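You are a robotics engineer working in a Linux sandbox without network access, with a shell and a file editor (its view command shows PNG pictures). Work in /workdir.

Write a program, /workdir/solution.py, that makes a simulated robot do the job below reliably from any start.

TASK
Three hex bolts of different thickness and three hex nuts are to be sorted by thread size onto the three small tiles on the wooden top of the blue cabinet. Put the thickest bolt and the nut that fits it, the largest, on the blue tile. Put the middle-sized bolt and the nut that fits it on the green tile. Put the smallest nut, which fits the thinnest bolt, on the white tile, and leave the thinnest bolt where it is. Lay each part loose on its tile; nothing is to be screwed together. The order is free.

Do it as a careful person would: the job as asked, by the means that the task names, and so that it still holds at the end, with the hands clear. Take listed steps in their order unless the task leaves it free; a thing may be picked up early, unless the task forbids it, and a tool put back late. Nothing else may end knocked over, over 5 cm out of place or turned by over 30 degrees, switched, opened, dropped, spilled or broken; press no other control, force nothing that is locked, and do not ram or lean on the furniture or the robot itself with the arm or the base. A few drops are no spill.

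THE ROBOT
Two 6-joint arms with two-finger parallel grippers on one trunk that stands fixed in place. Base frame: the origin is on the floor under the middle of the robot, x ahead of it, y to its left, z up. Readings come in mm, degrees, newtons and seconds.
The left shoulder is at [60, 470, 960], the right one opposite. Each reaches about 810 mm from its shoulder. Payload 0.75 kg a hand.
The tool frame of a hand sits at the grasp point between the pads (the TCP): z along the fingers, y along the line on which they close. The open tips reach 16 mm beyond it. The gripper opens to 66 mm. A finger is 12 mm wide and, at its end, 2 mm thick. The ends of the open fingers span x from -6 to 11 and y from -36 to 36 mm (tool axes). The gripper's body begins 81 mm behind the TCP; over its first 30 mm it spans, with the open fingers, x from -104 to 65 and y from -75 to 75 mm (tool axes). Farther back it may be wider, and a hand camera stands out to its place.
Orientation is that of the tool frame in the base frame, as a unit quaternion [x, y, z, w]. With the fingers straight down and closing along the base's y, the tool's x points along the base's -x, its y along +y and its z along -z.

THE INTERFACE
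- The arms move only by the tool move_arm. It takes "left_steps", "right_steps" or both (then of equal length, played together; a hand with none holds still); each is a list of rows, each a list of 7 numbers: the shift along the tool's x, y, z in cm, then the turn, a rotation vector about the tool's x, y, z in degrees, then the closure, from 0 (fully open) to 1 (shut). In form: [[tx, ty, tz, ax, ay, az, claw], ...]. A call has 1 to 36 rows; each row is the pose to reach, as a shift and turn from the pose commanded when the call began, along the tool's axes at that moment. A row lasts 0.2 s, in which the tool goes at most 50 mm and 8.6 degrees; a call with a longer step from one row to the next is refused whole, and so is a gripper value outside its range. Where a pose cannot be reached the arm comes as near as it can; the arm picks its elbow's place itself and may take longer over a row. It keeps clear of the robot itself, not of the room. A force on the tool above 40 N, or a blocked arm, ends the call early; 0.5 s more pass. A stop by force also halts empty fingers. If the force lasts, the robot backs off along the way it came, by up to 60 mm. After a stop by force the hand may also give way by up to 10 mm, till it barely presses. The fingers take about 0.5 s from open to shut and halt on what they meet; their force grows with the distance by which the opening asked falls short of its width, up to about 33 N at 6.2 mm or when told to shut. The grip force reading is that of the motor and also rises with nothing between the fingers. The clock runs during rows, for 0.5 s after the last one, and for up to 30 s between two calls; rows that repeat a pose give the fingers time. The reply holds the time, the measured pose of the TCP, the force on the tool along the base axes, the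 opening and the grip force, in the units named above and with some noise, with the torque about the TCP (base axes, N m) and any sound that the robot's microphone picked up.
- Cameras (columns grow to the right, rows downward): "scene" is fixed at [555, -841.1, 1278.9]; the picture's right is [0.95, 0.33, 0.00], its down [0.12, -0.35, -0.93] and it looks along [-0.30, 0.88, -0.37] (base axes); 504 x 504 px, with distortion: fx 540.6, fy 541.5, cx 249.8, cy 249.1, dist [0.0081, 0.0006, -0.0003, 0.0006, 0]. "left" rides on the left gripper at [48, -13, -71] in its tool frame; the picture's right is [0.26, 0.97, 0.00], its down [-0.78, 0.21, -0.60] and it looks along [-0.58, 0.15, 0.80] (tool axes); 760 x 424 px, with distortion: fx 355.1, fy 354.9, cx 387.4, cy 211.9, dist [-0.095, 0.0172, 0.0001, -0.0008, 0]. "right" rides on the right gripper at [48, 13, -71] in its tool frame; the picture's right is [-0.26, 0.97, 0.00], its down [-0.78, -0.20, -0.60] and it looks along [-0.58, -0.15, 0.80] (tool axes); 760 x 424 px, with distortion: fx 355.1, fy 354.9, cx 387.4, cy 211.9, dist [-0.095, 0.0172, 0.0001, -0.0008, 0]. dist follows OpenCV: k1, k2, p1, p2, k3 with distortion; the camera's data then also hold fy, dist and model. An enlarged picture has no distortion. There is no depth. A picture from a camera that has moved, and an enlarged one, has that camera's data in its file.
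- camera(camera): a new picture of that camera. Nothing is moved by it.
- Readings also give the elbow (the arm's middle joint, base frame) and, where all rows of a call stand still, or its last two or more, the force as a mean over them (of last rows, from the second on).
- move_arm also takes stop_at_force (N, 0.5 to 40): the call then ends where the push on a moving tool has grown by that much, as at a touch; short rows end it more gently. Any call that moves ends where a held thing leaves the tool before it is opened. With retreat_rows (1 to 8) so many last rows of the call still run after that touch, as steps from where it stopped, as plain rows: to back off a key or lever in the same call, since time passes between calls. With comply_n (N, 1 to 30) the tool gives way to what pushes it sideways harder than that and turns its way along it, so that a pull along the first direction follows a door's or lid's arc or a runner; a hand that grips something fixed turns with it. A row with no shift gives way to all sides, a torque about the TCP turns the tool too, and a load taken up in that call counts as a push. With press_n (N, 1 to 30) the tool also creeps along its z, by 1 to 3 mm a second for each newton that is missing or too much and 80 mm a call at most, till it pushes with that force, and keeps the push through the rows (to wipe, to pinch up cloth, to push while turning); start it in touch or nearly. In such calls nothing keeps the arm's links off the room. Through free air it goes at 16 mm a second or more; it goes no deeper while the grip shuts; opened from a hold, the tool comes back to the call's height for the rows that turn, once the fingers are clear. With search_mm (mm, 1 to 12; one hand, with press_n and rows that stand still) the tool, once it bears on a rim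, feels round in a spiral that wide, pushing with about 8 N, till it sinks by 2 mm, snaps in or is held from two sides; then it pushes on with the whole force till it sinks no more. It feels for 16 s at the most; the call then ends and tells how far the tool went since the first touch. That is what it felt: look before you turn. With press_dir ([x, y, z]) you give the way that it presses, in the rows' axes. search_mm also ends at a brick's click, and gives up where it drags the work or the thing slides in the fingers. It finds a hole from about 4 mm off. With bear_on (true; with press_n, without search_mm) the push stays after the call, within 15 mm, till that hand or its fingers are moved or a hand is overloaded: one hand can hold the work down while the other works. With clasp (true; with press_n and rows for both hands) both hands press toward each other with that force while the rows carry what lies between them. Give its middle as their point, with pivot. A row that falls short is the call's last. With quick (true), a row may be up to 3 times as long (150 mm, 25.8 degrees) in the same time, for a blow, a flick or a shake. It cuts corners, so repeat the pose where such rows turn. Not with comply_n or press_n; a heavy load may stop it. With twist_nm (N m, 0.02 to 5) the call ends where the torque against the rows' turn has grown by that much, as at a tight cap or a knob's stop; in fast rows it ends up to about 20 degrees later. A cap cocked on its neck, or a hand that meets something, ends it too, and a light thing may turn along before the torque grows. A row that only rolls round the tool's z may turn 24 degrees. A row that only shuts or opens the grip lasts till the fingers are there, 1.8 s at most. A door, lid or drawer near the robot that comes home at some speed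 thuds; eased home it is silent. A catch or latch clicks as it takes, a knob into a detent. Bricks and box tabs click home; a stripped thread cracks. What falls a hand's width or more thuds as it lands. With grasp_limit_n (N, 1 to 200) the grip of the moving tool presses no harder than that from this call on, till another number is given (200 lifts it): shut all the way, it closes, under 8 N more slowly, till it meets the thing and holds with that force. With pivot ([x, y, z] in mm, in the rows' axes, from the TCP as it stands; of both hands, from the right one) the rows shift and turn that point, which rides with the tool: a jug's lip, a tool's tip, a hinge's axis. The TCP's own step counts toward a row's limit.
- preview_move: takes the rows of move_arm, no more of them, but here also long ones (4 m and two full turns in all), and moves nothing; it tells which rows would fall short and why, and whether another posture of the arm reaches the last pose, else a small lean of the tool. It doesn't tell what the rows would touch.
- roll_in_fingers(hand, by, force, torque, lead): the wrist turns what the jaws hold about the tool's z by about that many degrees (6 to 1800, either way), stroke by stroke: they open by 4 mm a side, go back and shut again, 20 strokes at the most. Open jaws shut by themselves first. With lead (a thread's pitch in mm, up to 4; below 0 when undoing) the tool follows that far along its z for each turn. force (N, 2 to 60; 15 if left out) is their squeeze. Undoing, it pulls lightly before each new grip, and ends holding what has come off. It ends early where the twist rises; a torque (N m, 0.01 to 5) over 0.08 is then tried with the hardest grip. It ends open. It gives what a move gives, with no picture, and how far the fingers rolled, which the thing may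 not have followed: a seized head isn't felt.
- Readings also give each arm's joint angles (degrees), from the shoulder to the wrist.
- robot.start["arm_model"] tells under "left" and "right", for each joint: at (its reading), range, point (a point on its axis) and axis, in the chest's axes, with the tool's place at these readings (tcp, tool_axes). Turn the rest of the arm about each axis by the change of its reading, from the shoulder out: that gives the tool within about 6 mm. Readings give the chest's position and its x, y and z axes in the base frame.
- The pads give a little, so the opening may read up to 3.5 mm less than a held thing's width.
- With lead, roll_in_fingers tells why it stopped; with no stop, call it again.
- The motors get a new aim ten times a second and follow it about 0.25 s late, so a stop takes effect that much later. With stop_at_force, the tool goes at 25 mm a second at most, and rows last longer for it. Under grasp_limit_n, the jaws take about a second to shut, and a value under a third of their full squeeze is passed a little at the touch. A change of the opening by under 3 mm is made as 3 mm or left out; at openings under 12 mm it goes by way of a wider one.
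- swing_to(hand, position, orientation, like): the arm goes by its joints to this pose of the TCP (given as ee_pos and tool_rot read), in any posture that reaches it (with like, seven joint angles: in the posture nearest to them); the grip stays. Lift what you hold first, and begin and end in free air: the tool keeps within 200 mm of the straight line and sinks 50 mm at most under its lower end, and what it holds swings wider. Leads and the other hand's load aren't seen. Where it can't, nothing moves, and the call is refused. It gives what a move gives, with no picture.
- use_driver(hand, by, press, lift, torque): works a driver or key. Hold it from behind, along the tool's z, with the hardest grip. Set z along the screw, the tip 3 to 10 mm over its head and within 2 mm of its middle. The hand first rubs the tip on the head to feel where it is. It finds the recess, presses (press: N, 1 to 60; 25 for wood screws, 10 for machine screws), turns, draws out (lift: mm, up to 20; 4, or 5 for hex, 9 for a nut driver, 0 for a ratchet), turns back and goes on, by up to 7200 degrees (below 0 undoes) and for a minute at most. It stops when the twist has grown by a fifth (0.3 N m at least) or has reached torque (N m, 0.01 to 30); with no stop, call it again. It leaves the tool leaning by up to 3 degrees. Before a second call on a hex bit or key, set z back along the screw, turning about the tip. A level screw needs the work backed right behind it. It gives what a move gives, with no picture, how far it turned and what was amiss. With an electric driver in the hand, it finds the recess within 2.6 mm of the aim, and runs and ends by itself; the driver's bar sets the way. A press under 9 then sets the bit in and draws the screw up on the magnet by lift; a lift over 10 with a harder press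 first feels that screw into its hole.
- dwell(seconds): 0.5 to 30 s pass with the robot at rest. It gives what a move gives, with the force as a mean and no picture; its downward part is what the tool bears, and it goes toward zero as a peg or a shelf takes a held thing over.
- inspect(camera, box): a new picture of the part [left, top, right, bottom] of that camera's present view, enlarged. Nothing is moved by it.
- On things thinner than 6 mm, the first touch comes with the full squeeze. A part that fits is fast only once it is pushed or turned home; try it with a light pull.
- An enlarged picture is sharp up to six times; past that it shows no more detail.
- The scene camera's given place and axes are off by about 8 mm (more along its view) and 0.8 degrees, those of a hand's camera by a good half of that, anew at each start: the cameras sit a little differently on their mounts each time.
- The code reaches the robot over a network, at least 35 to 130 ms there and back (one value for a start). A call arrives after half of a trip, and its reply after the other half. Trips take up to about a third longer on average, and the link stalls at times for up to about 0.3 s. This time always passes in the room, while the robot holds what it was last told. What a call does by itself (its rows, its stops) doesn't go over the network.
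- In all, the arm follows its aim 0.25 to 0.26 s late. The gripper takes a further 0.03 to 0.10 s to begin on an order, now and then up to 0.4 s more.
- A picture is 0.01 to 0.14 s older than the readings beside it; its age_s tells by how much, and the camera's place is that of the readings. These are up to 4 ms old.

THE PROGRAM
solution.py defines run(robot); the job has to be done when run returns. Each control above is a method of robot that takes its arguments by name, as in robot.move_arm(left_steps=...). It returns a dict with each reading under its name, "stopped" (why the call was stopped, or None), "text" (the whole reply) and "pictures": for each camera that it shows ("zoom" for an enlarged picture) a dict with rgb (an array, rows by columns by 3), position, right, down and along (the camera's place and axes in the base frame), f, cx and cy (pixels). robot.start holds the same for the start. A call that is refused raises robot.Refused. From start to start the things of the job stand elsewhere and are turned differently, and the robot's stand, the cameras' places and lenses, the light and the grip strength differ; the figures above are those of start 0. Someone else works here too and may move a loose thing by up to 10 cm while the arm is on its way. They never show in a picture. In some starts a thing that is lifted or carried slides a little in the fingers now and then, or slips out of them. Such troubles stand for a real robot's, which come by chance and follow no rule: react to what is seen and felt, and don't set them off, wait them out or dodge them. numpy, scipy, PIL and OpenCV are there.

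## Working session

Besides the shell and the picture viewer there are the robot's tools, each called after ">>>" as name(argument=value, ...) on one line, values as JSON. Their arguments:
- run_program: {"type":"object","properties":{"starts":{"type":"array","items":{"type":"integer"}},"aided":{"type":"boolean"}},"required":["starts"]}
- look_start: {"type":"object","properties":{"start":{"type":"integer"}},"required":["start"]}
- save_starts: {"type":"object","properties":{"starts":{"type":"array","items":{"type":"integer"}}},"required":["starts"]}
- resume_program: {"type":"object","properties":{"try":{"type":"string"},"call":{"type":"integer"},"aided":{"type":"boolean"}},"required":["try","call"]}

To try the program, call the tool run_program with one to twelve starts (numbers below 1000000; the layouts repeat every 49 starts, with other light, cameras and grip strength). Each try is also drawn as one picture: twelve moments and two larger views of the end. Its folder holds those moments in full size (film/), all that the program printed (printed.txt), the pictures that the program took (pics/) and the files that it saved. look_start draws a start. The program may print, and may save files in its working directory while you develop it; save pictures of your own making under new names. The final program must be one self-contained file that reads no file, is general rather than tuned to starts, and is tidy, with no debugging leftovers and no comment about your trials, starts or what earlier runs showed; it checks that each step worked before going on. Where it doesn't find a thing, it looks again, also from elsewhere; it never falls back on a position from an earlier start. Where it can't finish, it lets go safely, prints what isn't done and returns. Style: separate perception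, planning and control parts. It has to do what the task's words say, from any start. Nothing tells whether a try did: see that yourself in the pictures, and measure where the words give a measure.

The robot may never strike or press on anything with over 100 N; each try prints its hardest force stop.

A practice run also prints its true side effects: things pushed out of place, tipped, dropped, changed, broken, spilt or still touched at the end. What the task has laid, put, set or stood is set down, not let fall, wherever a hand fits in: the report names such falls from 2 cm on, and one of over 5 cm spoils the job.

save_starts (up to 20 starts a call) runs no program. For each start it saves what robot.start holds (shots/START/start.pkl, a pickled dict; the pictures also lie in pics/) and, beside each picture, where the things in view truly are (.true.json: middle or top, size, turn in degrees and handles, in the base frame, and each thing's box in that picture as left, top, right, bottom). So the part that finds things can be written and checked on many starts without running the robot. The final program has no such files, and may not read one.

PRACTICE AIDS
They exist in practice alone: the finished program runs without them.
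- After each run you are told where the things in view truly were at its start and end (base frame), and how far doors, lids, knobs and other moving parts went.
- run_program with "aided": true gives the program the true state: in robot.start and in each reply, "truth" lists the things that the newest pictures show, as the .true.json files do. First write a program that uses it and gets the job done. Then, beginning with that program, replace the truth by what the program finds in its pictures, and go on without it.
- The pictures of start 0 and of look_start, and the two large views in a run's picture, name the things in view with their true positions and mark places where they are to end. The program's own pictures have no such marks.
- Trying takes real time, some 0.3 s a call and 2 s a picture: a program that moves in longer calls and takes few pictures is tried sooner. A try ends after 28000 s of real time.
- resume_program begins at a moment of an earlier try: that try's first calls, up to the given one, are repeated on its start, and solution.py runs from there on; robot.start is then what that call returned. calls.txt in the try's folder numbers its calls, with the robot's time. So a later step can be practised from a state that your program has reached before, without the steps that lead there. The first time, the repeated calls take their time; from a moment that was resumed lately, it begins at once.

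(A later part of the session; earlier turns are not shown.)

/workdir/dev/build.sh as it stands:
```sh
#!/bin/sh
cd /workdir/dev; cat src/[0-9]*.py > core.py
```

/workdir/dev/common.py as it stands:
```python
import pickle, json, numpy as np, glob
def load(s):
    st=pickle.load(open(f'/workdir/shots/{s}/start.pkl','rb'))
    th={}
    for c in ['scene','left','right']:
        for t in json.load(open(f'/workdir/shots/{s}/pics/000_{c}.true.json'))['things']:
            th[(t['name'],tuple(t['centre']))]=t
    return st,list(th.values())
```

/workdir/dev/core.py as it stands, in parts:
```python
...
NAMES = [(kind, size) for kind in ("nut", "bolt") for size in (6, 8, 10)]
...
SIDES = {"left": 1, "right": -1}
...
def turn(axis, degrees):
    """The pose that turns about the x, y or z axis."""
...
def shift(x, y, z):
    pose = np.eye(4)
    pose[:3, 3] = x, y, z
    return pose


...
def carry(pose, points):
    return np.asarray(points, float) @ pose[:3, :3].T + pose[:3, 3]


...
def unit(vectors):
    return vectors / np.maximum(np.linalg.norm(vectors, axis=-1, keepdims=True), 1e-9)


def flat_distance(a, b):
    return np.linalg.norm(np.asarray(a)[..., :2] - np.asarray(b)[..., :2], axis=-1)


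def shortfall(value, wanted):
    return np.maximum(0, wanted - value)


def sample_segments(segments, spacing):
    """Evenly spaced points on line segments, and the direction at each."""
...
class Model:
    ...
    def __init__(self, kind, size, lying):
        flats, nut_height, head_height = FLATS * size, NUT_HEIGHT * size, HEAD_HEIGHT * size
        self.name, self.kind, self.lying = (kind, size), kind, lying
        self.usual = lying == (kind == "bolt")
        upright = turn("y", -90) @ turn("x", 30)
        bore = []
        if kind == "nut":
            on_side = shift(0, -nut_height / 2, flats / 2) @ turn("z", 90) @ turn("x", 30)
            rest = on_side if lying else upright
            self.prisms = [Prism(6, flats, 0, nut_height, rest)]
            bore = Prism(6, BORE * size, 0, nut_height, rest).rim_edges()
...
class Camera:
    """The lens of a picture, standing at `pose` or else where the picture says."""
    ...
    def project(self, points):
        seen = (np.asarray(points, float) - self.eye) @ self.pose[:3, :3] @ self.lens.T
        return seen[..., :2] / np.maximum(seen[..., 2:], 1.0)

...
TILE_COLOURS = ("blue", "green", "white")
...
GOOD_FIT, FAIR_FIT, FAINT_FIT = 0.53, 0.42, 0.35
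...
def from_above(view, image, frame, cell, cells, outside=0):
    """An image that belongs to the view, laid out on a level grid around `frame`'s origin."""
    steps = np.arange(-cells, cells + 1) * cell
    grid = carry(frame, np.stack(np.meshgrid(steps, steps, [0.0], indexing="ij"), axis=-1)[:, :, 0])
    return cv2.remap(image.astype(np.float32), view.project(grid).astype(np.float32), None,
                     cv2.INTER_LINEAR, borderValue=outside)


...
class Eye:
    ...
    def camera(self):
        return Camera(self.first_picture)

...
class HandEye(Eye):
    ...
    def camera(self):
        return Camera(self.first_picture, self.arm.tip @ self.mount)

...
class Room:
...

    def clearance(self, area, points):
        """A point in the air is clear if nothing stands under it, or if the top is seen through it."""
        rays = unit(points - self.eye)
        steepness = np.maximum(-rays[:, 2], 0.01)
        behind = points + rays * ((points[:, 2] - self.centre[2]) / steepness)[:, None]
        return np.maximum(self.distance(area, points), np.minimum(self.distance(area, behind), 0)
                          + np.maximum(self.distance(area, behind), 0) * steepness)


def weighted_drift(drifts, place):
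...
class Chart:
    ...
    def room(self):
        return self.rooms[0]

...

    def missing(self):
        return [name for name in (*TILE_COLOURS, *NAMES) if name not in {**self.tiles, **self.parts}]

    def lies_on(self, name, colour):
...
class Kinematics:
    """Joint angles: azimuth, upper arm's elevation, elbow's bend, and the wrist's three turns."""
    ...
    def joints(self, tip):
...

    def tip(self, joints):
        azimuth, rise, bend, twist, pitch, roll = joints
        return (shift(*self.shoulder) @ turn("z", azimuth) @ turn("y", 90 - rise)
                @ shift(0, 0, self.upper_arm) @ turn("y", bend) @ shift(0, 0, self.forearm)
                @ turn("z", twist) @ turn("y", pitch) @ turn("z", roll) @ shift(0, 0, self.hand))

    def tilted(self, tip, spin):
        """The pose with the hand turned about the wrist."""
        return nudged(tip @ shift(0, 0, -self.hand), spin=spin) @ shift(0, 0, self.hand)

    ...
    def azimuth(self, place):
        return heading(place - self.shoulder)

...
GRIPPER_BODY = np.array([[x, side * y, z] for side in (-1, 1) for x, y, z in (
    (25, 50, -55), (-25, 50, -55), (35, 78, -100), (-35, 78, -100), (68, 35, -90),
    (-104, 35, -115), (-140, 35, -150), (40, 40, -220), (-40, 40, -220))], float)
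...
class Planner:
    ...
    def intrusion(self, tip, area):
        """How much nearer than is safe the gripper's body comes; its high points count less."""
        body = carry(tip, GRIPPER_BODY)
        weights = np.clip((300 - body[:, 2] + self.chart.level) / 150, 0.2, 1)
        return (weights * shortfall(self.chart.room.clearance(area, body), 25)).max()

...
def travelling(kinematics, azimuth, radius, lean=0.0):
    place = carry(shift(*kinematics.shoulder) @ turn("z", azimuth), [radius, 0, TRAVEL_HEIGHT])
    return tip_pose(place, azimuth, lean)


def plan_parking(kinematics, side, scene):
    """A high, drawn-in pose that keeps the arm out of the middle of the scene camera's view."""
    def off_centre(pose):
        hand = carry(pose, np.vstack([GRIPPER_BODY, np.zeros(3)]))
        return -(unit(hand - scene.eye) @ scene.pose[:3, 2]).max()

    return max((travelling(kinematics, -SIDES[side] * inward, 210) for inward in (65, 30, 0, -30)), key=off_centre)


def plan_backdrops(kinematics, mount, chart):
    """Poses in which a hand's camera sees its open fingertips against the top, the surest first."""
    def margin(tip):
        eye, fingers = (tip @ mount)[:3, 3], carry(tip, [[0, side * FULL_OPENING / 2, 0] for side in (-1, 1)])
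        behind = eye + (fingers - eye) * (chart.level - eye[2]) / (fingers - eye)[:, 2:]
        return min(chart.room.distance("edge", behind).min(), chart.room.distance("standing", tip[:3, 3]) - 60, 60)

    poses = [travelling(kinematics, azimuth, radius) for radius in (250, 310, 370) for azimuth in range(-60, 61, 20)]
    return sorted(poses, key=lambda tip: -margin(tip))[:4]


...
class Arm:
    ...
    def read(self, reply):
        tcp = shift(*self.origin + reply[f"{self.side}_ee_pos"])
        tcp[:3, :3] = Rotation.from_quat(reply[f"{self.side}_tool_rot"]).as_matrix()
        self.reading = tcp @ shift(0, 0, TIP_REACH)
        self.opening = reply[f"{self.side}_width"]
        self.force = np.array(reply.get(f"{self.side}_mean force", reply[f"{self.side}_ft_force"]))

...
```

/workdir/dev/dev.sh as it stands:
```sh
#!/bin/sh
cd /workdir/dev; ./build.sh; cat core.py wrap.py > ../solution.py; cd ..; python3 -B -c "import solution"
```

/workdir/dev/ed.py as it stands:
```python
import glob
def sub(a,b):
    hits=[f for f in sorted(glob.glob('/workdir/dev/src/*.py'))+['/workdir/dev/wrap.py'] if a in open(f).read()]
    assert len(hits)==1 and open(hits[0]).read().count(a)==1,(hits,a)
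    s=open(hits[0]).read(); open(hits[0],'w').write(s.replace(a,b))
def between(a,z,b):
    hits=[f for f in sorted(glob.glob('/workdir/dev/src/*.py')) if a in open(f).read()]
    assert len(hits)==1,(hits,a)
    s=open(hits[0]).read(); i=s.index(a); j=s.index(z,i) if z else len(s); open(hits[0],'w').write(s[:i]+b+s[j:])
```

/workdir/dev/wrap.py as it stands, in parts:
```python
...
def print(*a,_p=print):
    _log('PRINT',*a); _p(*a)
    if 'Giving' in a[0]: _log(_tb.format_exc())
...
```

View /workdir/runs/021_start14700/film.png

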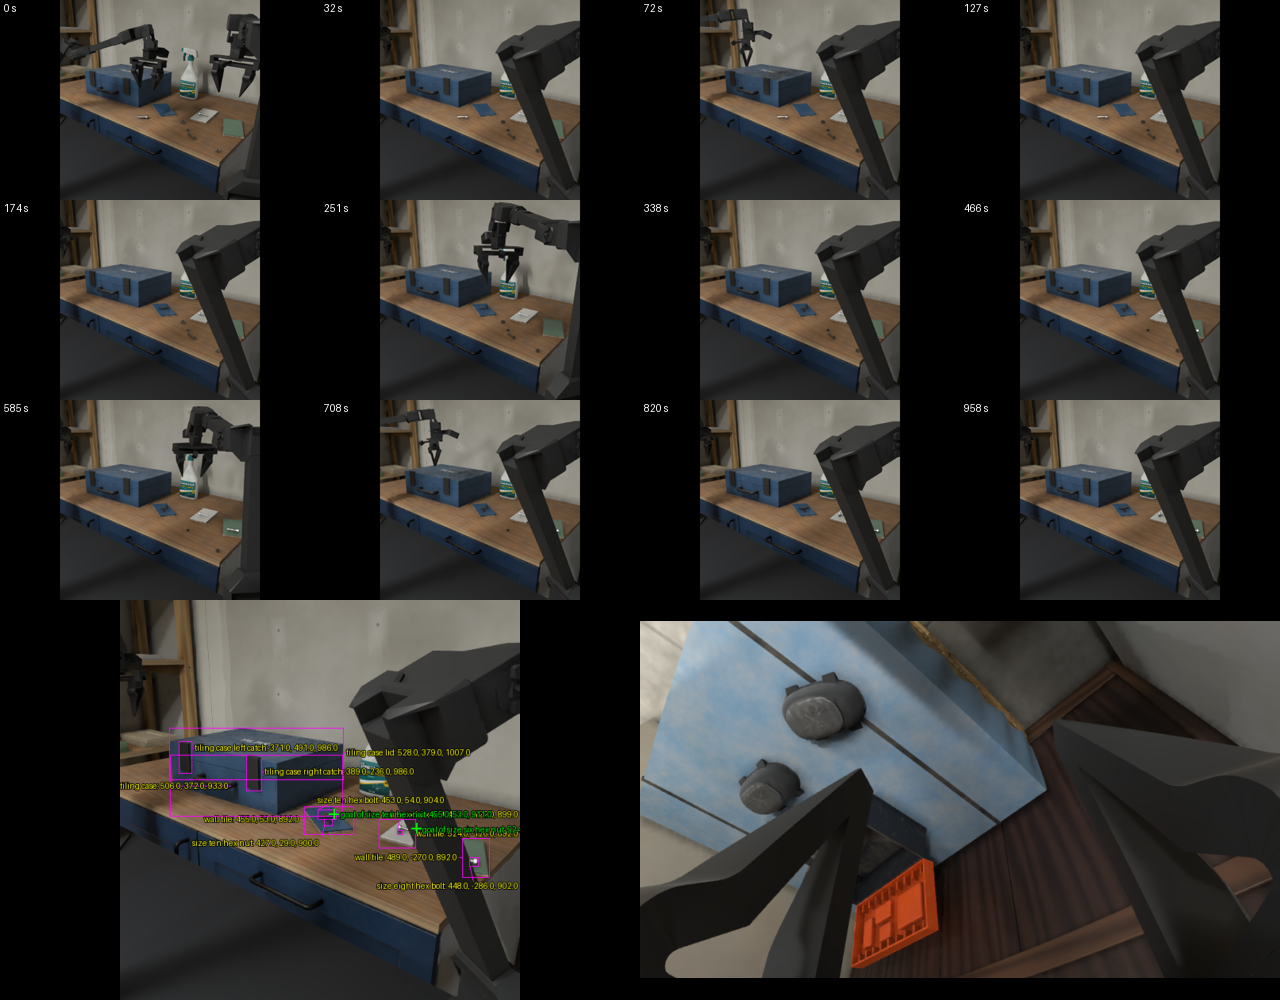

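```bash
cd /workdir/dev; cp core.py core_old.py; cat > /tmp/e2.py <<'E'
from ed import *
between('''    def tip(self, joints):
        azimuth, rise''','''    def tilted(self, tip, spin):''','''    def elbow(self, joints):
        return shift(*self.shoulder) @ turn("z", joints[0]) @ turn("y", 90 - joints[1]) @ shift(0, 0, self.upper_arm)

    def tip(self, joints):
        bend, twist, pitch, roll = joints[2:]
        return (self.elbow(joints) @ turn("y", bend) @ shift(0, 0, self.forearm)
                @ turn("z", twist) @ turn("y", pitch) @ turn("z", roll) @ shift(0, 0, self.hand))

    def link_points(self, tip):
        """Points along the arm, from the shoulder to the tips."""
        corners = [self.shoulder, self.elbow(self.joints(tip))[:3, 3], carry(tip, [0, 0, -self.hand]), tip[:3, 3]]
        return sample_segments(zip(corners, corners[1:]), 30)[0]

''')
between('''def plan_parking(''','''def plan_backdrops(''','''def plan_parking(kinematics, side, scene):
    """A high, drawn-in pose in which the arm hides little of the working area from the scene camera."""
    area = np.array(list(itertools.product(range(250, 601, 50), range(-350, 351, 50), [kinematics.shoulder[2] - 70])))
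    sight_lines = unit(area - scene.eye)

    def cost(inward, radius):
        tip = travelling(kinematics, -SIDES[side] * inward, radius)
        arm = np.vstack([kinematics.link_points(tip), carry(tip, GRIPPER_BODY)]) - scene.eye
        gaps = np.linalg.norm(np.cross(sight_lines[:, None], arm), axis=2).min(axis=1)
        return (shortfall(gaps / 70, 1) ** 2).sum() + inward / 100 + radius / 300

    inward, radius = min([(-30, 210), (0, 210), (30, 210), (65, 210), (-30, 310), (0, 310)], key=lambda at: cost(*at))
    return travelling(kinematics, -SIDES[side] * inward, radius)


''')
sub('''    def missing(self):
        return [name for name in (*TILE_COLOURS, *NAMES) if name not in {**self.tiles, **self.parts}]
''','''    def clearance(self, area, points):
        """As by the first view, unless another one shows bare top there."""
        return np.max([room.clearance("edge" if index else area, points) for index, room in enumerate(self.rooms)], 0)

    def missing(self):
        """The tiles and parts that have not been seen clearly."""
        return ([colour for colour in TILE_COLOURS if colour not in self.tiles]
                + [name for name in NAMES if name not in self.parts or self.parts[name].score < GOOD_FIT])
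''')
sub('self.chart.room.clearance(area, body)','self.chart.clearance(area, body)')
E
PYTHONPATH=. python3 /tmp/e2.py && ./dev.sh; cat > pk.py <<'E'
import os,sys,collections
import core,core_old
from core import *
from common import load
np.set_printoptions(precision=0,suppress=True,linewidth=200)
C=collections.Counter()
for s in sorted(int(s) for s in os.listdir('../shots')):
    st,th=load(s); cam=Camera(st['pictures']['scene'])
    W=np.array([t['centre'] for t in th if 'hex' in t['name'] or 'wall tile' in t['name']],float); L=unit(W-cam.eye)
    for side in SIDES:
        k=Kinematics(st,side); out=[]
        for m in (core_old,core):
            tip=m.plan_parking(k,side,cam)
            arm=np.vstack([k.link_points(tip),carry(tip,GRIPPER_BODY)])-cam.eye
            out.append((round(-SIDES[side]*k.azimuth(tip[:3,3])),round(flat_distance(tip[:3,3],k.shoulder)),round(np.linalg.norm(np.cross(L[:,None],arm),axis=2).min())))
        C[out[0][:2],out[1][:2]]+=1
        if min(out[0][2],out[1][2])<80 or out[1][:2]!=(-30,210): print(s,side,cam.eye,out)
print(C)
E
python3 pk.py
```

```text
14 right [ 227. -747. 1312.] [(65, 210, 95), (65, 210, 95)]
16 left [  15.  798. 1334.] [(65, 210, 69), (0, 310, 66)]
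686 right [ 495. -789. 1437.] [(-30, 210, 40), (65, 210, 176)]
5301 right [ 298. -750. 1454.] [(65, 210, 113), (65, 210, 113)]
9800 right [ 500. -782. 1446.] [(-30, 210, 44), (65, 210, 176)]
14700 right [-313. -539. 1277.] [(-30, 210, 18), (30, 210, 62)]
15300 right [ 412. -684. 1452.] [(-30, 210, 87), (65, 210, 146)]
30000 right [ 192. -737. 1291.] [(65, 210, 82), (65, 210, 82)]
30050 right [ 261. -708. 1260.] [(65, 210, 120), (65, 210, 120)]
Counter({((-30, 210), (-30, 210)): 268, ((65, 210), (65, 210)): 4, ((65, 210), (-30, 210)): 3, ((-30, 210), (65, 210)): 3, ((65, 210), (0, 310)): 1, ((-30, 210), (30, 210)): 1})
```

>>> run_program(starts=[14700,16,5301,15300,19800,15000,10100,14950])

```text
start 14700: the program ran to its end; ended at 456 s after 248 calls; force stops 0; side effects: none; picture: runs/022_start14700/film.png
truly, at the start (base frame, mm): size ten hex bolt middle [321.0, 62.0, 896.0], turned -56.0 degrees; wall tile middle [455.0, 53.0, 892.0], turned 56.0 degrees; size ten hex nut middle [398.0, -94.0, 892.0], turned -95.0 degrees; size eight hex bolt middle [317.0, -184.0, 894.0], turned -118.0 degrees; wall tile middle [489.0, -270.0, 892.0], turned -157.0 degrees; size eight hex nut middle [290.0, -300.0, 891.0], turned -10.0 degrees; size six hex nut middle [352.0, -148.0, 891.0], turned 151.0 degrees; wall tile middle [524.0, -126.0, 892.0], turned -174.0 degrees; tiling case right catch middle [389.0, 236.0, 986.0], turned to 0.0 degrees (shut 0.0, open 100.0); size six hex bolt middle [509.0, -128.0, 901.0], turned 96.0 degrees; top blue drawer middle [448.0, -27.0, 741.0], slid to 0.0 (shut 0.0, open 425.0); spray bottle middle [700.0, 73.0, 1023.0], turned -90.0 degrees; spray bottle trigger middle [700.0, 110.0, 1113.0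], turned to -0.0 degrees (shut 0.0, open 20.0); tiling case lid middle [528.0, 379.0, 1007.0], turned to -0.0 degrees (shut 0.0, open 100.0)
truly, at the end (base frame, mm): size ten hex bolt middle [450.0, 49.0, 904.0], turned -29.0 degrees; wall tile middle [456.0, 56.0, 892.0], turned 56.0 degrees; size ten hex nut middle [431.0, 20.0, 900.0], turned -97.0 degrees; size eight hex bolt middle [501.0, -265.0, 902.0], turned -170.0 degrees; wall tile middle [489.0, -270.0, 892.0], turned -157.0 degrees; size eight hex nut middle [445.0, -278.0, 899.0], turned -4.0 degrees; size six hex nut middle [481.0, -130.0, 899.0], turned 99.0 degrees; wall tile middle [524.0, -126.0, 892.0], turned -174.0 degrees; tiling case left catch middle [371.0, 491.0, 986.0], turned to 0.0 degrees (shut 0.0, open 100.0); tiling case lid middle [528.0, 379.0, 1007.0], turned to -0.0 degrees (shut 0.0, open 100.0); tiling case right catch middle [389.0, 236.0, 986.0], turned to 0.0 degrees (shut 0.0, open 100.0); tiling case middle [506.0, 372.0, 933.0], turned -86.0 degrees; size six hex bolt middle [509.0, -128.0, 901.0], turned 96.0 degrees
truly, parts that move: tiling case right catch turns from 0 (shut) to 100 (open) degrees: 0 at the start, 0 to 0 on the way, 0 at the end; top blue drawer slides from 0 (shut) to 425 (open) mm: 0 at the start, 0 to 0 on the way, 0 at the end; spray bottle trigger turns from 0 (shut) to 20 (open) degrees: -0 at the start, -0 to -0 on the way, -0 at the end; tiling case lid turns from 0 (shut) to 100 (open) degrees: -0 at the start, -0 to -0 on the way, -0 at the end; tiling case left catch turns from 0 (shut) to 100 (open) degrees: 0 at the start, 0 to 0 on the way, 0 at the end; middle blue drawer slides from 0 (shut) to 425 (open) mm: 0 at the start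, 0 to 0 on the way, 0 at the end

start 16: the program ran to its end; ended at 439 s after 273 calls; force stops 0; side effects: none; picture: runs/022_start16/film.png
truly, at the start (base frame, mm): size ten hex bolt middle [284.0, 354.0, 896.0], turned -94.0 degrees; wall tile middle [497.0, 378.0, 892.0], turned 6.0 degrees; size ten hex nut middle [400.0, 274.0, 892.0], turned 160.0 degrees; size eight hex bolt middle [293.0, 159.0, 894.0], turned 98.0 degrees; wall tile middle [480.0, 16.0, 892.0], turned 114.0 degrees; size eight hex nut middle [318.0, -3.0, 891.0], turned 75.0 degrees; size six hex nut middle [296.0, 213.0, 891.0], turned 31.0 degrees; wall tile middle [517.0, 196.0, 892.0], turned 76.0 degrees; tiling case right catch middle [389.0, 567.0, 986.0], turned to 0.0 degrees (shut 0.0, open 100.0); size six hex bolt middle [520.0, 211.0, 901.0], turned -14.0 degrees; tiling case lid middle [528.0, 710.0, 1007.0], turned to -0.0 degrees (shut 0.0, open 100.0); spray bottle middle [700.0, 406.0, 1023.0], turned -90.0 degrees; tiling case middle [506.0, 703.0, 933.0], turned -86.0 degrees
truly, at the end (base frame, mm): size ten hex bolt middle [456.0, 374.0, 904.0], turned -84.0 degrees; wall tile middle [496.0, 378.0, 892.0], turned 6.0 degrees; size ten hex nut middle [507.0, 371.0, 900.0], turned 125.0 degrees; size eight hex bolt middle [476.0, 33.0, 902.0], turned 136.0 degrees; wall tile middle [480.0, 17.0, 892.0], turned 114.0 degrees; size eight hex nut middle [488.0, -26.0, 899.0], turned 77.0 degrees; size six hex nut middle [509.0, 166.0, 899.0], turned 59.0 degrees; wall tile middle [517.0, 196.0, 892.0], turned 75.0 degrees; tiling case right catch middle [389.0, 567.0, 986.0], turned to 0.0 degrees (shut 0.0, open 100.0);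 tiling case lid middle [528.0, 710.0, 1007.0], turned to -0.0 degrees (shut 0.0, open 100.0); tiling case middle [506.0, 703.0, 933.0], turned -86.0 degrees; spray bottle middle [700.0, 406.0, 1023.0], turned -90.0 degrees; size six hex bolt middle [520.0, 211.0, 901.0], turned -15.0 degrees
truly, parts that move: tiling case right catch turns from 0 (shut) to 100 (open) degrees: 0 at the start, 0 to 0 on the way, 0 at the end; tiling case lid turns from 0 (shut) to 100 (open) degrees: -0 at the start, -0 to -0 on the way, -0 at the end; top blue drawer slides from 0 (shut) to 425 (open) mm: 0 at the start, 0 to 0 on the way, 0 at the end; middle blue drawer slides from 0 (shut) to 425 (open) mm: 0 at the start, 0 to 0 on the way, 0 at the end

start 5301: the program ran to its end; ended at 362 s after 207 calls; force stops 0; side effects: none; picture: runs/022_start5301/film.png
truly, at the start (base frame, mm): size ten hex bolt middle [365.0, 8.0, 896.0], turned -139.0 degrees; wall tile middle [498.0, 94.0, 892.0], turned 113.0 degrees; size ten hex nut middle [313.0, -45.0, 892.0], turned -133.0 degrees; size eight hex bolt middle [286.0, -141.0, 894.0], turned 8.0 degrees; wall tile middle [476.0, -216.0, 892.0], turned 106.0 degrees; size eight hex nut middle [317.0, -204.0, 891.0], turned 157.0 degrees; size six hex nut middle [335.0, -125.0, 891.0], turned -140.0 degrees; wall tile middle [460.0, -67.0, 892.0], turned 0.0 degrees; size six hex bolt middle [475.0, -67.0, 901.0], turned -90.0 degrees; tiling case right catch middle [389.0, 295.0, 986.0], turned to 0.0 degrees (shut 0.0, open 100.0); top blue drawer middle [448.0, -27.0, 741.0], slid to 0.0 (shut 0.0, open 425.0); spray bottle middle [700.0, 133.0, 1023.0], turned -90.0 degrees; spray bottle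 trigger middle [700.0, 169.0, 1113.0], turned to -0.0 degrees (shut 0.0, open 20.0)
truly, at the end (base frame, mm): size ten hex bolt middle [491.0, 111.0, 904.0], turned -75.0 degrees; wall tile middle [498.0, 94.0, 892.0], turned 113.0 degrees; size ten hex nut middle [520.0, 49.0, 900.0], turned -148.0 degrees; size eight hex bolt middle [480.0, -237.0, 902.0], turned 85.0 degrees; wall tile middle [476.0, -216.0, 892.0], turned 106.0 degrees; size eight hex nut middle [464.0, -170.0, 899.0], turned 109.0 degrees; size six hex nut middle [427.0, -68.0, 899.0], turned -166.0 degrees; wall tile middle [460.0, -67.0, 892.0], turned 0.0 degrees; tiling case left catch middle [371.0, 550.0, 986.0], turned to 0.0 degrees (shut 0.0, open 100.0); tiling case right catch middle [389.0, 295.0, 986.0], turned to 0.0 degrees (shut 0.0, open 100.0); tiling case lid middle [528.0, 438.0, 1007.0], turned to -0.0 degrees (shut 0.0, open 100.0); tiling case middle [506.0, 431.0, 933.0], turned -86.0 degrees; size six hex bolt middle [475.0, -67.0, 901.0], turned -90.0 degrees
truly, parts that move: tiling case right catch turns from 0 (shut) to 100 (open) degrees: 0 at the start, 0 to 0 on the way, 0 at the end; top blue drawer slides from 0 (shut) to 425 (open) mm: 0 at the start, 0 to 0 on the way, 0 at the end; spray bottle trigger turns from 0 (shut) to 20 (open) degrees: -0 at the start, -0 to -0 on the way, -0 at the end; tiling case lid turns from 0 (shut) to 100 (open) degrees: -0 at the start, -0 to -0 on the way, -0 at the end; tiling case left catch turns from 0 (shut) to 100 (open) degrees: 0 at the start, 0 to 0 on the way, 0 at the end; middle blue drawer slides from 0 (shut) to 425 (open) mm: 0 at the start, 0 to 0 on the way, 0 at the end

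start 15300: the program ran to its end; ended at 383 s after 215 calls; force stops 0; side effects: none; picture: runs/022_start15300/film.png
truly, at the start (base frame, mm): size ten hex bolt middle [345.0, 167.0, 896.0], turned 169.0 degrees; wall tile middle [556.0, 194.0, 892.0], turned 13.0 degrees; size ten hex nut middle [437.0, 84.0, 892.0], turned -82.0 degrees; size eight hex bolt middle [386.0, -56.0, 894.0], turned 147.0 degrees; wall tile middle [480.0, -202.0, 892.0], turned 165.0 degrees; size eight hex nut middle [366.0, -190.0, 891.0], turned -88.0 degrees; size six hex nut middle [340.0, -12.0, 891.0], turned 35.0 degrees; wall tile middle [565.0, 26.0, 892.0], turned -135.0 degrees; tiling case right catch middle [405.0, 362.0, 986.0], turned to 0.0 degrees (shut 0.0, open 100.0); size six hex bolt middle [555.0, 15.0, 901.0], turned 135.0 degrees; top blue drawer middle [498.0, -77.0, 741.0], slid to 0.0 (shut 0.0, open 425.0); spray bottle middle [716.0, 201.0, 1023.0], turned -90.0 degrees; spray bottle trigger middle [716.0, 237.0, 1113.0], turned to -0.0 degrees (shut 0.0, open 20.0); tiling case lid middle [544.0, 505.0, 1007.0], turned to -0.0 degrees (shut 0.0, open 100.0); tiling case middle [522.0, 498.0, 933.0], turned -86.0 degrees
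truly, at the end (base frame, mm): size ten hex bolt middle [532.0, 189.0, 904.0], turned 176.0 degrees; wall tile middle [556.0, 195.0, 892.0], turned 13.0 degrees; size ten hex nut middle [584.0, 202.0, 900.0], turned -28.0 degrees; size eight hex bolt middle [491.0, -204.0, 902.0], turned -179.0 degrees; wall tile middle [480.0, -202.0, 892.0], turned 165.0 degrees; size eight hex nut middle [438.0, -190.0, 899.0], turned -160.0 degrees; size six hex nut middle [576.0, 55.0, 899.0], turned 51.0 degrees; wall tile middle [565.0, 26.0, 892.0], turned -135.0 degrees; tiling case left catch middle [387.0, 617.0, 986.0], turned to 0.0 degrees (shut 0.0, open 100.0); tiling case right catch middle [405.0, 362.0, 986.0], turned to 0.0 degrees (shut 0.0, open 100.0); tiling case lid middle [544.0, 505.0, 1007.0], turned to -0.0 degrees (shut 0.0, open 100.0); tiling case middle [522.0, 498.0, 933.0], turned -86.0 degrees
truly, parts that move: tiling case right catch turns from 0 (shut) to 100 (open) degrees: 0 at the start, 0 to 0 on the way, 0 at the end; top blue drawer slides from 0 (shut) to 425 (open) mm: 0 at the start, 0 to 0 on the way, 0 at the end; spray bottle trigger turns from 0 (shut) to 20 (open) degrees: -0 at the start, -0 to -0 on the way, -0 at the end; tiling case lid turns from 0 (shut) to 100 (open) degrees: -0 at the start, -0 to -0 on the way, -0 at the end; tiling case left catch turns from 0 (shut) to 100 (open) degrees: 0 at the start, 0 to 0 on the way, 0 at the end; middle blue drawer slides from 0 (shut) to 425 (open) mm: 0 at the start, 0 to 0 on the way, 0 at the end

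start 19800: the program ran to its end; ended at 436 s after 228 calls; force stops 0; side effects: none; picture: runs/022_start19800/film.png
truly, at the start (base frame, mm): size ten hex bolt middle [259.0, 175.0, 896.0], turned -125.0 degrees; wall tile middle [378.0, 237.0, 892.0], turned 64.0 degrees; size ten hex nut middle [330.0, 132.0, 892.0], turned 172.0 degrees; size eight hex bolt middle [318.0, -29.0, 894.0], turned 46.0 degrees; wall tile middle [447.0, -146.0, 892.0], turned 147.0 degrees; size eight hex nut middle [340.0, -172.0, 891.0], turned 151.0 degrees; size six hex nut middle [255.0, 29.0, 891.0], turned 142.0 degrees; wall tile middle [442.0, 31.0, 892.0], turned -160.0 degrees; tiling case right catch middle [297.0, 412.0, 986.0], turned to 0.0 degrees (shut 0.0, open 100.0); size six hex bolt middle [428.0, 25.0, 901.0], turned 110.0 degrees; spray bottle middle [608.0, 250.0, 1023.0], turned -90.0 degrees; tiling case lid middle [436.0, 555.0, 1007.0], turned to -0.0 degrees (shut 0.0, open 100.0); top blue drawer middle [448.0, -27.0, 741.0], slid to 0.0 (shut 0.0, open 425.0); tiling case middle [414.0, 548.0, 933.0], turned -86.0 degrees
truly, at the end (base frame, mm): size ten hex bolt middle [369.0, 217.0, 904.0], turned -103.0 degrees; wall tile middle [379.0, 237.0, 892.0], turned 64.0 degrees; size ten hex nut middle [391.0, 264.0, 900.0], turned 110.0 degrees; size eight hex bolt middle [432.0, -139.0, 902.0], turned -19.0 degrees; wall tile middle [446.0, -149.0, 892.0], turned 147.0 degrees; size eight hex nut middle [480.0, -172.0, 899.0], turned 140.0 degrees; size six hex nut middle [473.0, 39.0, 899.0], turned 132.0 degrees; wall tile middle [442.0, 31.0, 892.0], turned -160.0 degrees; tiling case left catch middle [279.0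, 667.0, 986.0], turned to 0.0 degrees (shut 0.0, open 100.0); tiling case right catch middle [297.0, 412.0, 986.0], turned to 0.0 degrees (shut 0.0, open 100.0); tiling case lid middle [436.0, 555.0, 1007.0], turned to -0.0 degrees (shut 0.0, open 100.0); tiling case middle [414.0, 548.0, 933.0], turned -86.0 degrees
truly, parts that move: tiling case right catch turns from 0 (shut) to 100 (open) degrees: 0 at the start, 0 to 0 on the way, 0 at the end; tiling case lid turns from 0 (shut) to 100 (open) degrees: -0 at the start, -0 to -0 on the way, -0 at the end; top blue drawer slides from 0 (shut) to 425 (open) mm: 0 at the start, 0 to 0 on the way, 0 at the end; tiling case left catch turns from 0 (shut) to 100 (open) degrees: 0 at the start, 0 to 0 on the way, 0 at the end; spray bottle trigger turns from 0 (shut) to 20 (open) degrees: -0 at the start, -0 to -0 on the way, -0 at the end; middle blue drawer slides from 0 (shut) to 425 (open) mm: 0 at the start, 0 to 0 on the way, 0 at the end

start 15000: the program ran to its end; ended at 371 s after 192 calls; force stops 0; side effects: none; picture: runs/022_start15000/film.png
truly, at the start (base frame, mm): size ten hex bolt middle [315.0, 211.0, 896.0], turned -127.0 degrees; wall tile middle [502.0, 185.0, 892.0], turned -134.0 degrees; size ten hex nut middle [281.0, 89.0, 892.0], turned 95.0 degrees; size eight hex bolt middle [352.0, -78.0, 894.0], turned -58.0 degrees; wall tile middle [537.0, -151.0, 892.0], turned 165.0 degrees; size eight hex nut middle [374.0, -166.0, 891.0], turned 157.0 degrees; size six hex nut middle [371.0, -20.0, 891.0], turned -73.0 degrees; wall tile middle [474.0, 1.0, 892.0], turned 29.0 degrees; tiling case right catch middle [389.0, 415.0, 986.0], turned to 0.0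 degrees (shut 0.0, open 100.0); size six hex bolt middle [487.0, 9.0, 901.0], turned -61.0 degrees; top blue drawer middle [448.0, -77.0, 741.0], slid to 0.0 (shut 0.0, open 425.0); spray bottle middle [700.0, 252.0, 1023.0], turned -90.0 degrees
truly, at the end (base frame, mm): size ten hex bolt middle [483.0, 163.0, 904.0], turned 37.0 degrees; wall tile middle [502.0, 185.0, 892.0], turned -134.0 degrees; size ten hex nut middle [524.0, 208.0, 900.0], turned 104.0 degrees; size eight hex bolt middle [511.0, -143.0, 902.0], turned -175.0 degrees; wall tile middle [537.0, -151.0, 892.0], turned 165.0 degrees; size eight hex nut middle [570.0, -158.0, 899.0], turned 121.0 degrees; size six hex nut middle [435.0, -19.0, 899.0], turned -39.0 degrees; wall tile middle [474.0, 1.0, 892.0], turned 29.0 degrees; tiling case left catch middle [371.0, 670.0, 986.0], turned to 0.0 degrees (shut 0.0, open 100.0); tiling case right catch middle [389.0, 415.0, 986.0], turned to 0.0 degrees (shut 0.0, open 100.0); tiling case lid middle [528.0, 558.0, 1007.0], turned to -0.0 degrees (shut 0.0, open 100.0); tiling case middle [506.0, 551.0, 933.0], turned -86.0 degrees
truly, parts that move: tiling case right catch turns from 0 (shut) to 100 (open) degrees: 0 at the start, 0 to 0 on the way, 0 at the end; top blue drawer slides from 0 (shut) to 425 (open) mm: 0 at the start, 0 to 0 on the way, 0 at the end; tiling case left catch turns from 0 (shut) to 100 (open) degrees: 0 at the start, 0 to 0 on the way, 0 at the end; tiling case lid turns from 0 (shut) to 100 (open) degrees: -0 at the start, -0 to -0 on the way, -0 at the end; middle blue drawer slides from 0 (shut) to 425 (open) mm: 0 at the start, 0 to 0 on the way, 0 at the end

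start 10100: the program ran to its end; ended at 349 s after 199 calls; force stops 0; side effects: none; picture: runs/022_start10100/film.png
truly, at the start (base frame, mm): size ten hex bolt middle [315.0, 211.0, 896.0], turned -127.0 degrees; wall tile middle [502.0, 185.0, 892.0], turned -134.0 degrees; size ten hex nut middle [281.0, 89.0, 892.0], turned 95.0 degrees; size eight hex bolt middle [352.0, -78.0, 894.0], turned -58.0 degrees; wall tile middle [537.0, -151.0, 892.0], turned 165.0 degrees; size eight hex nut middle [374.0, -166.0, 891.0], turned 157.0 degrees; size six hex nut middle [371.0, -20.0, 891.0], turned -72.0 degrees; wall tile middle [474.0, 1.0, 892.0], turned 29.0 degrees; tiling case right catch middle [389.0, 415.0, 986.0], turned to 0.0 degrees (shut 0.0, open 100.0); size six hex bolt middle [487.0, 9.0, 901.0], turned -61.0 degrees; top blue drawer middle [448.0, -77.0, 741.0], slid to 0.0 (shut 0.0, open 425.0); spray bottle middle [700.0, 253.0, 1023.0], turned -90.0 degrees
truly, at the end (base frame, mm): size ten hex bolt middle [487.0, 173.0, 904.0], turned 40.0 degrees; wall tile middle [500.0, 187.0, 892.0], turned -134.0 degrees; size ten hex nut middle [530.0, 215.0, 900.0], turned 78.0 degrees; size eight hex bolt middle [512.0, -143.0, 902.0], turned -174.0 degrees; wall tile middle [537.0, -151.0, 892.0], turned 165.0 degrees; size eight hex nut middle [568.0, -158.0, 899.0], turned 122.0 degrees; size six hex nut middle [433.0, -22.0, 899.0], turned -39.0 degrees; wall tile middle [474.0, 1.0, 892.0], turned 29.0 degrees; tiling case right catch middle [389.0, 415.0, 986.0], turned to 0.0 degrees (shut 0.0, open 100.0); tiling case lid middle [528.0, 558.0, 1007.0], turned to -0.0 degrees (shut 0.0, open 100.0);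 tiling case middle [506.0, 551.0, 933.0], turned -86.0 degrees
truly, parts that move: tiling case right catch turns from 0 (shut) to 100 (open) degrees: 0 at the start, 0 to 0 on the way, 0 at the end; top blue drawer slides from 0 (shut) to 425 (open) mm: 0 at the start, 0 to 0 on the way, 0 at the end; tiling case lid turns from 0 (shut) to 100 (open) degrees: -0 at the start, -0 to -0 on the way, -0 at the end

start 14950: the program ran to its end; ended at 372 s after 249 calls; force stops 0; side effects: none; picture: runs/022_start14950/film.png
truly, at the start (base frame, mm): size ten hex bolt middle [336.0, 104.0, 896.0], turned 75.0 degrees; wall tile middle [485.0, 118.0, 892.0], turned -175.0 degrees; size ten hex nut middle [305.0, 34.0, 892.0], turned 52.0 degrees; size eight hex bolt middle [324.0, -134.0, 894.0], turned 155.0 degrees; wall tile middle [492.0, -206.0, 892.0], turned -106.0 degrees; size eight hex nut middle [312.0, -266.0, 891.0], turned -57.0 degrees; size six hex nut middle [309.0, -27.0, 891.0], turned -20.0 degrees; wall tile middle [413.0, -22.0, 892.0], turned 170.0 degrees; size six hex bolt middle [398.0, -20.0, 901.0], turned 80.0 degrees; tiling case right catch middle [389.0, 285.0, 986.0], turned to 0.0 degrees (shut 0.0, open 100.0); top blue drawer middle [448.0, -27.0, 741.0], slid to 0.0 (shut 0.0, open 425.0); spray bottle middle [700.0, 123.0, 1023.0], turned -90.0 degrees; spray bottle trigger middle [700.0, 159.0, 1113.0], turned to -0.0 degrees (shut 0.0, open 20.0); tiling case lid middle [528.0, 428.0, 1007.0], turned to -0.0 degrees (shut 0.0, open 100.0)
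truly, at the end (base frame, mm): size ten hex bolt middle [453.0, 117.0, 904.0], turned -176.0 degrees; wall tile middle [485.0, 120.0, 892.0], turned -175.0 degrees; size ten hex nut middle [515.0, 112.0, 900.0], turned 97.0 degrees; size eight hex bolt middle [492.0, -208.0, 902.0], turned -123.0 degrees; wall tile middle [492.0, -206.0, 892.0], turned -106.0 degrees; size eight hex nut middle [506.0, -165.0, 899.0], turned -14.0 degrees; size six hex nut middle [443.0, -28.0, 899.0], turned 17.0 degrees; wall tile middle [413.0, -22.0, 892.0], turned 170.0 degrees; tiling case lid middle [528.0, 428.0, 1007.0], turned to -0.0 degrees (shut 0.0, open 100.0); tiling case right catch middle [389.0, 285.0, 986.0], turned to 0.0 degrees (shut 0.0, open 100.0); tiling case middle [506.0, 421.0, 933.0], turned -86.0 degrees
truly, parts that move: tiling case right catch turns from 0 (shut) to 100 (open) degrees: 0 at the start, 0 to 0 on the way, 0 at the end; top blue drawer slides from 0 (shut) to 425 (open) mm: 0 at the start, 0 to 0 on the way, 0 at the end; spray bottle trigger turns from 0 (shut) to 20 (open) degrees: -0 at the start, -0 to -0 on the way, -0 at the end; tiling case lid turns from 0 (shut) to 100 (open) degrees: -0 at the start, -0 to -0 on the way, -0 at the end; middle blue drawer slides from 0 (shut) to 425 (open) mm: 0 at the start, 0 to 0 on the way, 0 at the end
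```

```bash
cd /workdir/dev; python3 - <<'E'
import ast,re,collections
src=open('core.py').read(); t=ast.parse(src)
words=collections.Counter(re.findall(r'[A-Za-z_]\w*',src))
for n in ast.walk(t):
    if isinstance(n,(ast.FunctionDef,ast.ClassDef)) and words[n.name]<2 and not n.name.startswith('__'): print('unused def',n.name)
    if isinstance(n,ast.alias) and words[(n.asname or n.name)]<2: print('unused import',n.name)
    if isinstance(n,ast.FunctionDef):
        loads={m.id for m in ast.walk(n) if isinstance(m,ast.Name) and isinstance(m.ctx,ast.Load)}
        for a in n.args.args:
            if a.arg not in loads and a.arg!='self': print('unused arg',n.name,a.arg)
        for m in ast.walk(n):
            if isinstance(m,ast.Name) and isinstance(m.ctx,ast.Store) and m.id not in loads and m.id!='_': print('unused var',n.name,m.id)
        for a in n.args.args[len(n.args.args)-len(n.args.defaults):]: print('  default',n.name,a.arg,end=';')
aloads={m.attr for m in ast.walk(t) if isinstance(m,ast.Attribute) and isinstance(m.ctx,ast.Load)}
nloads={m.id for m in ast.walk(t) if isinstance(m,ast.Name) and isinstance(m.ctx,ast.Load)}
print()
for m in ast.walk(t):
    if isinstance(m,ast.Attribute) and isinstance(m.ctx,ast.Store) and m.attr not in aloads: print('unused attr',m.attr)
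    if isinstance(m,ast.Name) and isinstance(m.ctx,ast.Store) and m.id.isupper() and m.id not in nloads|aloads: print('unused const',m.id)
print([(i+1,len(l)) for i,l in enumerate(src.split('\n')) if len(l)>120])
E
grep -n "from_above(" core.py; grep -n "#" core.py | grep -v "# ====" | cut -c1-170; grep -n "open(\|pickle\|truth\|imread\|imwrite" core.py
```

```text
  default nudged by;  default nudged spin;  default wrapped period;  default fit_edges give_yaw;  default fit_edges catch;  default from_above outside;  default match_tile rim_weight;  default tip_pose lean;  default tip_pose roll;  default travelling lean;unused def run
unused arg outline eye
  default __init__ pose;  default shows margin;  default __init__ pose;  default __init__ blockers;  default look point;  default look radius;  default look point;  default look radius;  default name_things hopeful;  default tip height;  default laid_out tile_margin;
unused attr lying
[]
583:def from_above(view, image, frame, cell, cells, outside=0):
606:        laid = from_above(view, votes, frame, cell, cells)
735:    glaze, wood = (from_above(view, masks[name], tile.pose, cell, cells) for name in (tile.colour, "wood"))
827:            return from_above(view, mask, shift(*centre), self.CELL, self.CELLS) > 0.5
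25:# The job and its things
33:FLATS, BORE, NUT_HEIGHT, HEAD_HEIGHT = 1.6, 0.76, 0.85, 0.7  # times the thread size
48:# Geometry
114:# Perception: models of the parts
252:# Perception: cameras, pictures and edge fitting
442:    # A long slide changes the perspective, so the best trials are slid once more.
445:    # Where parallel edges lie close together, a fit may have settled between them.
451:# Perception: surfaces, tiles and loose parts
454:# Colours are (log red/green, log blue/green); those of the surfaces count from the wood's,
455:# which takes out the light's and the camera's cast.
466:    pose: np.ndarray  # the middle of its top, with x along its length
754:# Perception: the robot's eyes and the chart of the cabinet's top
793:        self.mount, self.mount_fit = self.stated_mount, 0.7  # one finger alone makes a fit of a half
794:        self.load = []  # hulls of what the fingers hold, in the frame between the tips
879:        self.rooms = []  # one for each view
880:        self.sightings, self.things = [], []  # each is a list of fits, with the best one first
881:        self.specks = []  # places of things that fit no model
966:            for _ in range(3):  # parts that lie close together make one blob
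1012:# Planning: the arms' kinematics
1095:# Planning: grasps, places and ways
1098:CARRY_HEIGHT = 38.0  # of the tips over the wood: clear of a bolt on a tile, and no more
1100:TRAVEL_HEIGHT = 135.0  # of the empty tips over the shoulders
1102:# Outermost points of the gripper's rail, motor, camera and wrist, in the frame between the tips.
1140:    tile: Tile  # None where the part is only passed on by way of the wood
1295:# Control: the arms
1309:        self.origin = np.zeros(3)  # what has to be added to a reading to get a place on the chart
1310:        self.tilt = np.zeros(3)  # how the hand is turned from what the motors tell
1312:        # How many degrees each joint stays behind its aim when it turns back, and forth.
1314:        self.friction = 6.0  # the largest upward force that the joints feign in free air
1422:# Control: picking up and setting down
1439:        self.source = None  # the stance in which the part in the fingers was picked up
1569:# Control: the job
1580:        self.origin = np.zeros(3)  # the arms' place on the chart, as the last good grasp has shown it
1659:    except Exception as error:  # whatever went wrong, the hands must not be left holding or low
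```

```bash
cd /workdir/dev; cat > /tmp/e3.py <<'E'
from ed import *
sub('def from_above(view, image, frame, cell, cells, outside=0):','def from_above(view, image, frame, cell, cells):')
sub('''    return cv2.remap(image.astype(np.float32), view.project(grid).astype(np.float32), None,
                     cv2.INTER_LINEAR, borderValue=outside)
''','''    return cv2.remap(image.astype(np.float32), view.project(grid).astype(np.float32), None, cv2.INTER_LINEAR)
''')
sub('self.name, self.kind, self.lying = (kind, size), kind, lying','self.name, self.kind = (kind, size), kind')
E
PYTHONPATH=. python3 /tmp/e3.py && ./build.sh && cp core.py ../solution.py && cd .. && python3 -B -c "import solution" && wc -l solution.py && tail -15 solution.py && md5sum solution.py
```

```text
1662 solution.py
        if hand:
            hand.withdraw()
        for hand in self.hands.values():
            hand.arm.relocate(self.origin)


def run(robot):
    sorter = Sorter(robot)
    try:
        sorter.sort()
    except Exception as error:  # whatever went wrong, the hands must not be left holding or low
        print(f"Giving up: {error!r}")
        sorter.withdraw()
    for (kind, size), colour in sorter.undone:
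        print(f"Not done: the M{size} {kind} is not seen on the {colour} tile.")
3e9f7daf401e7e67f64db1d4c271719b  solution.py
```

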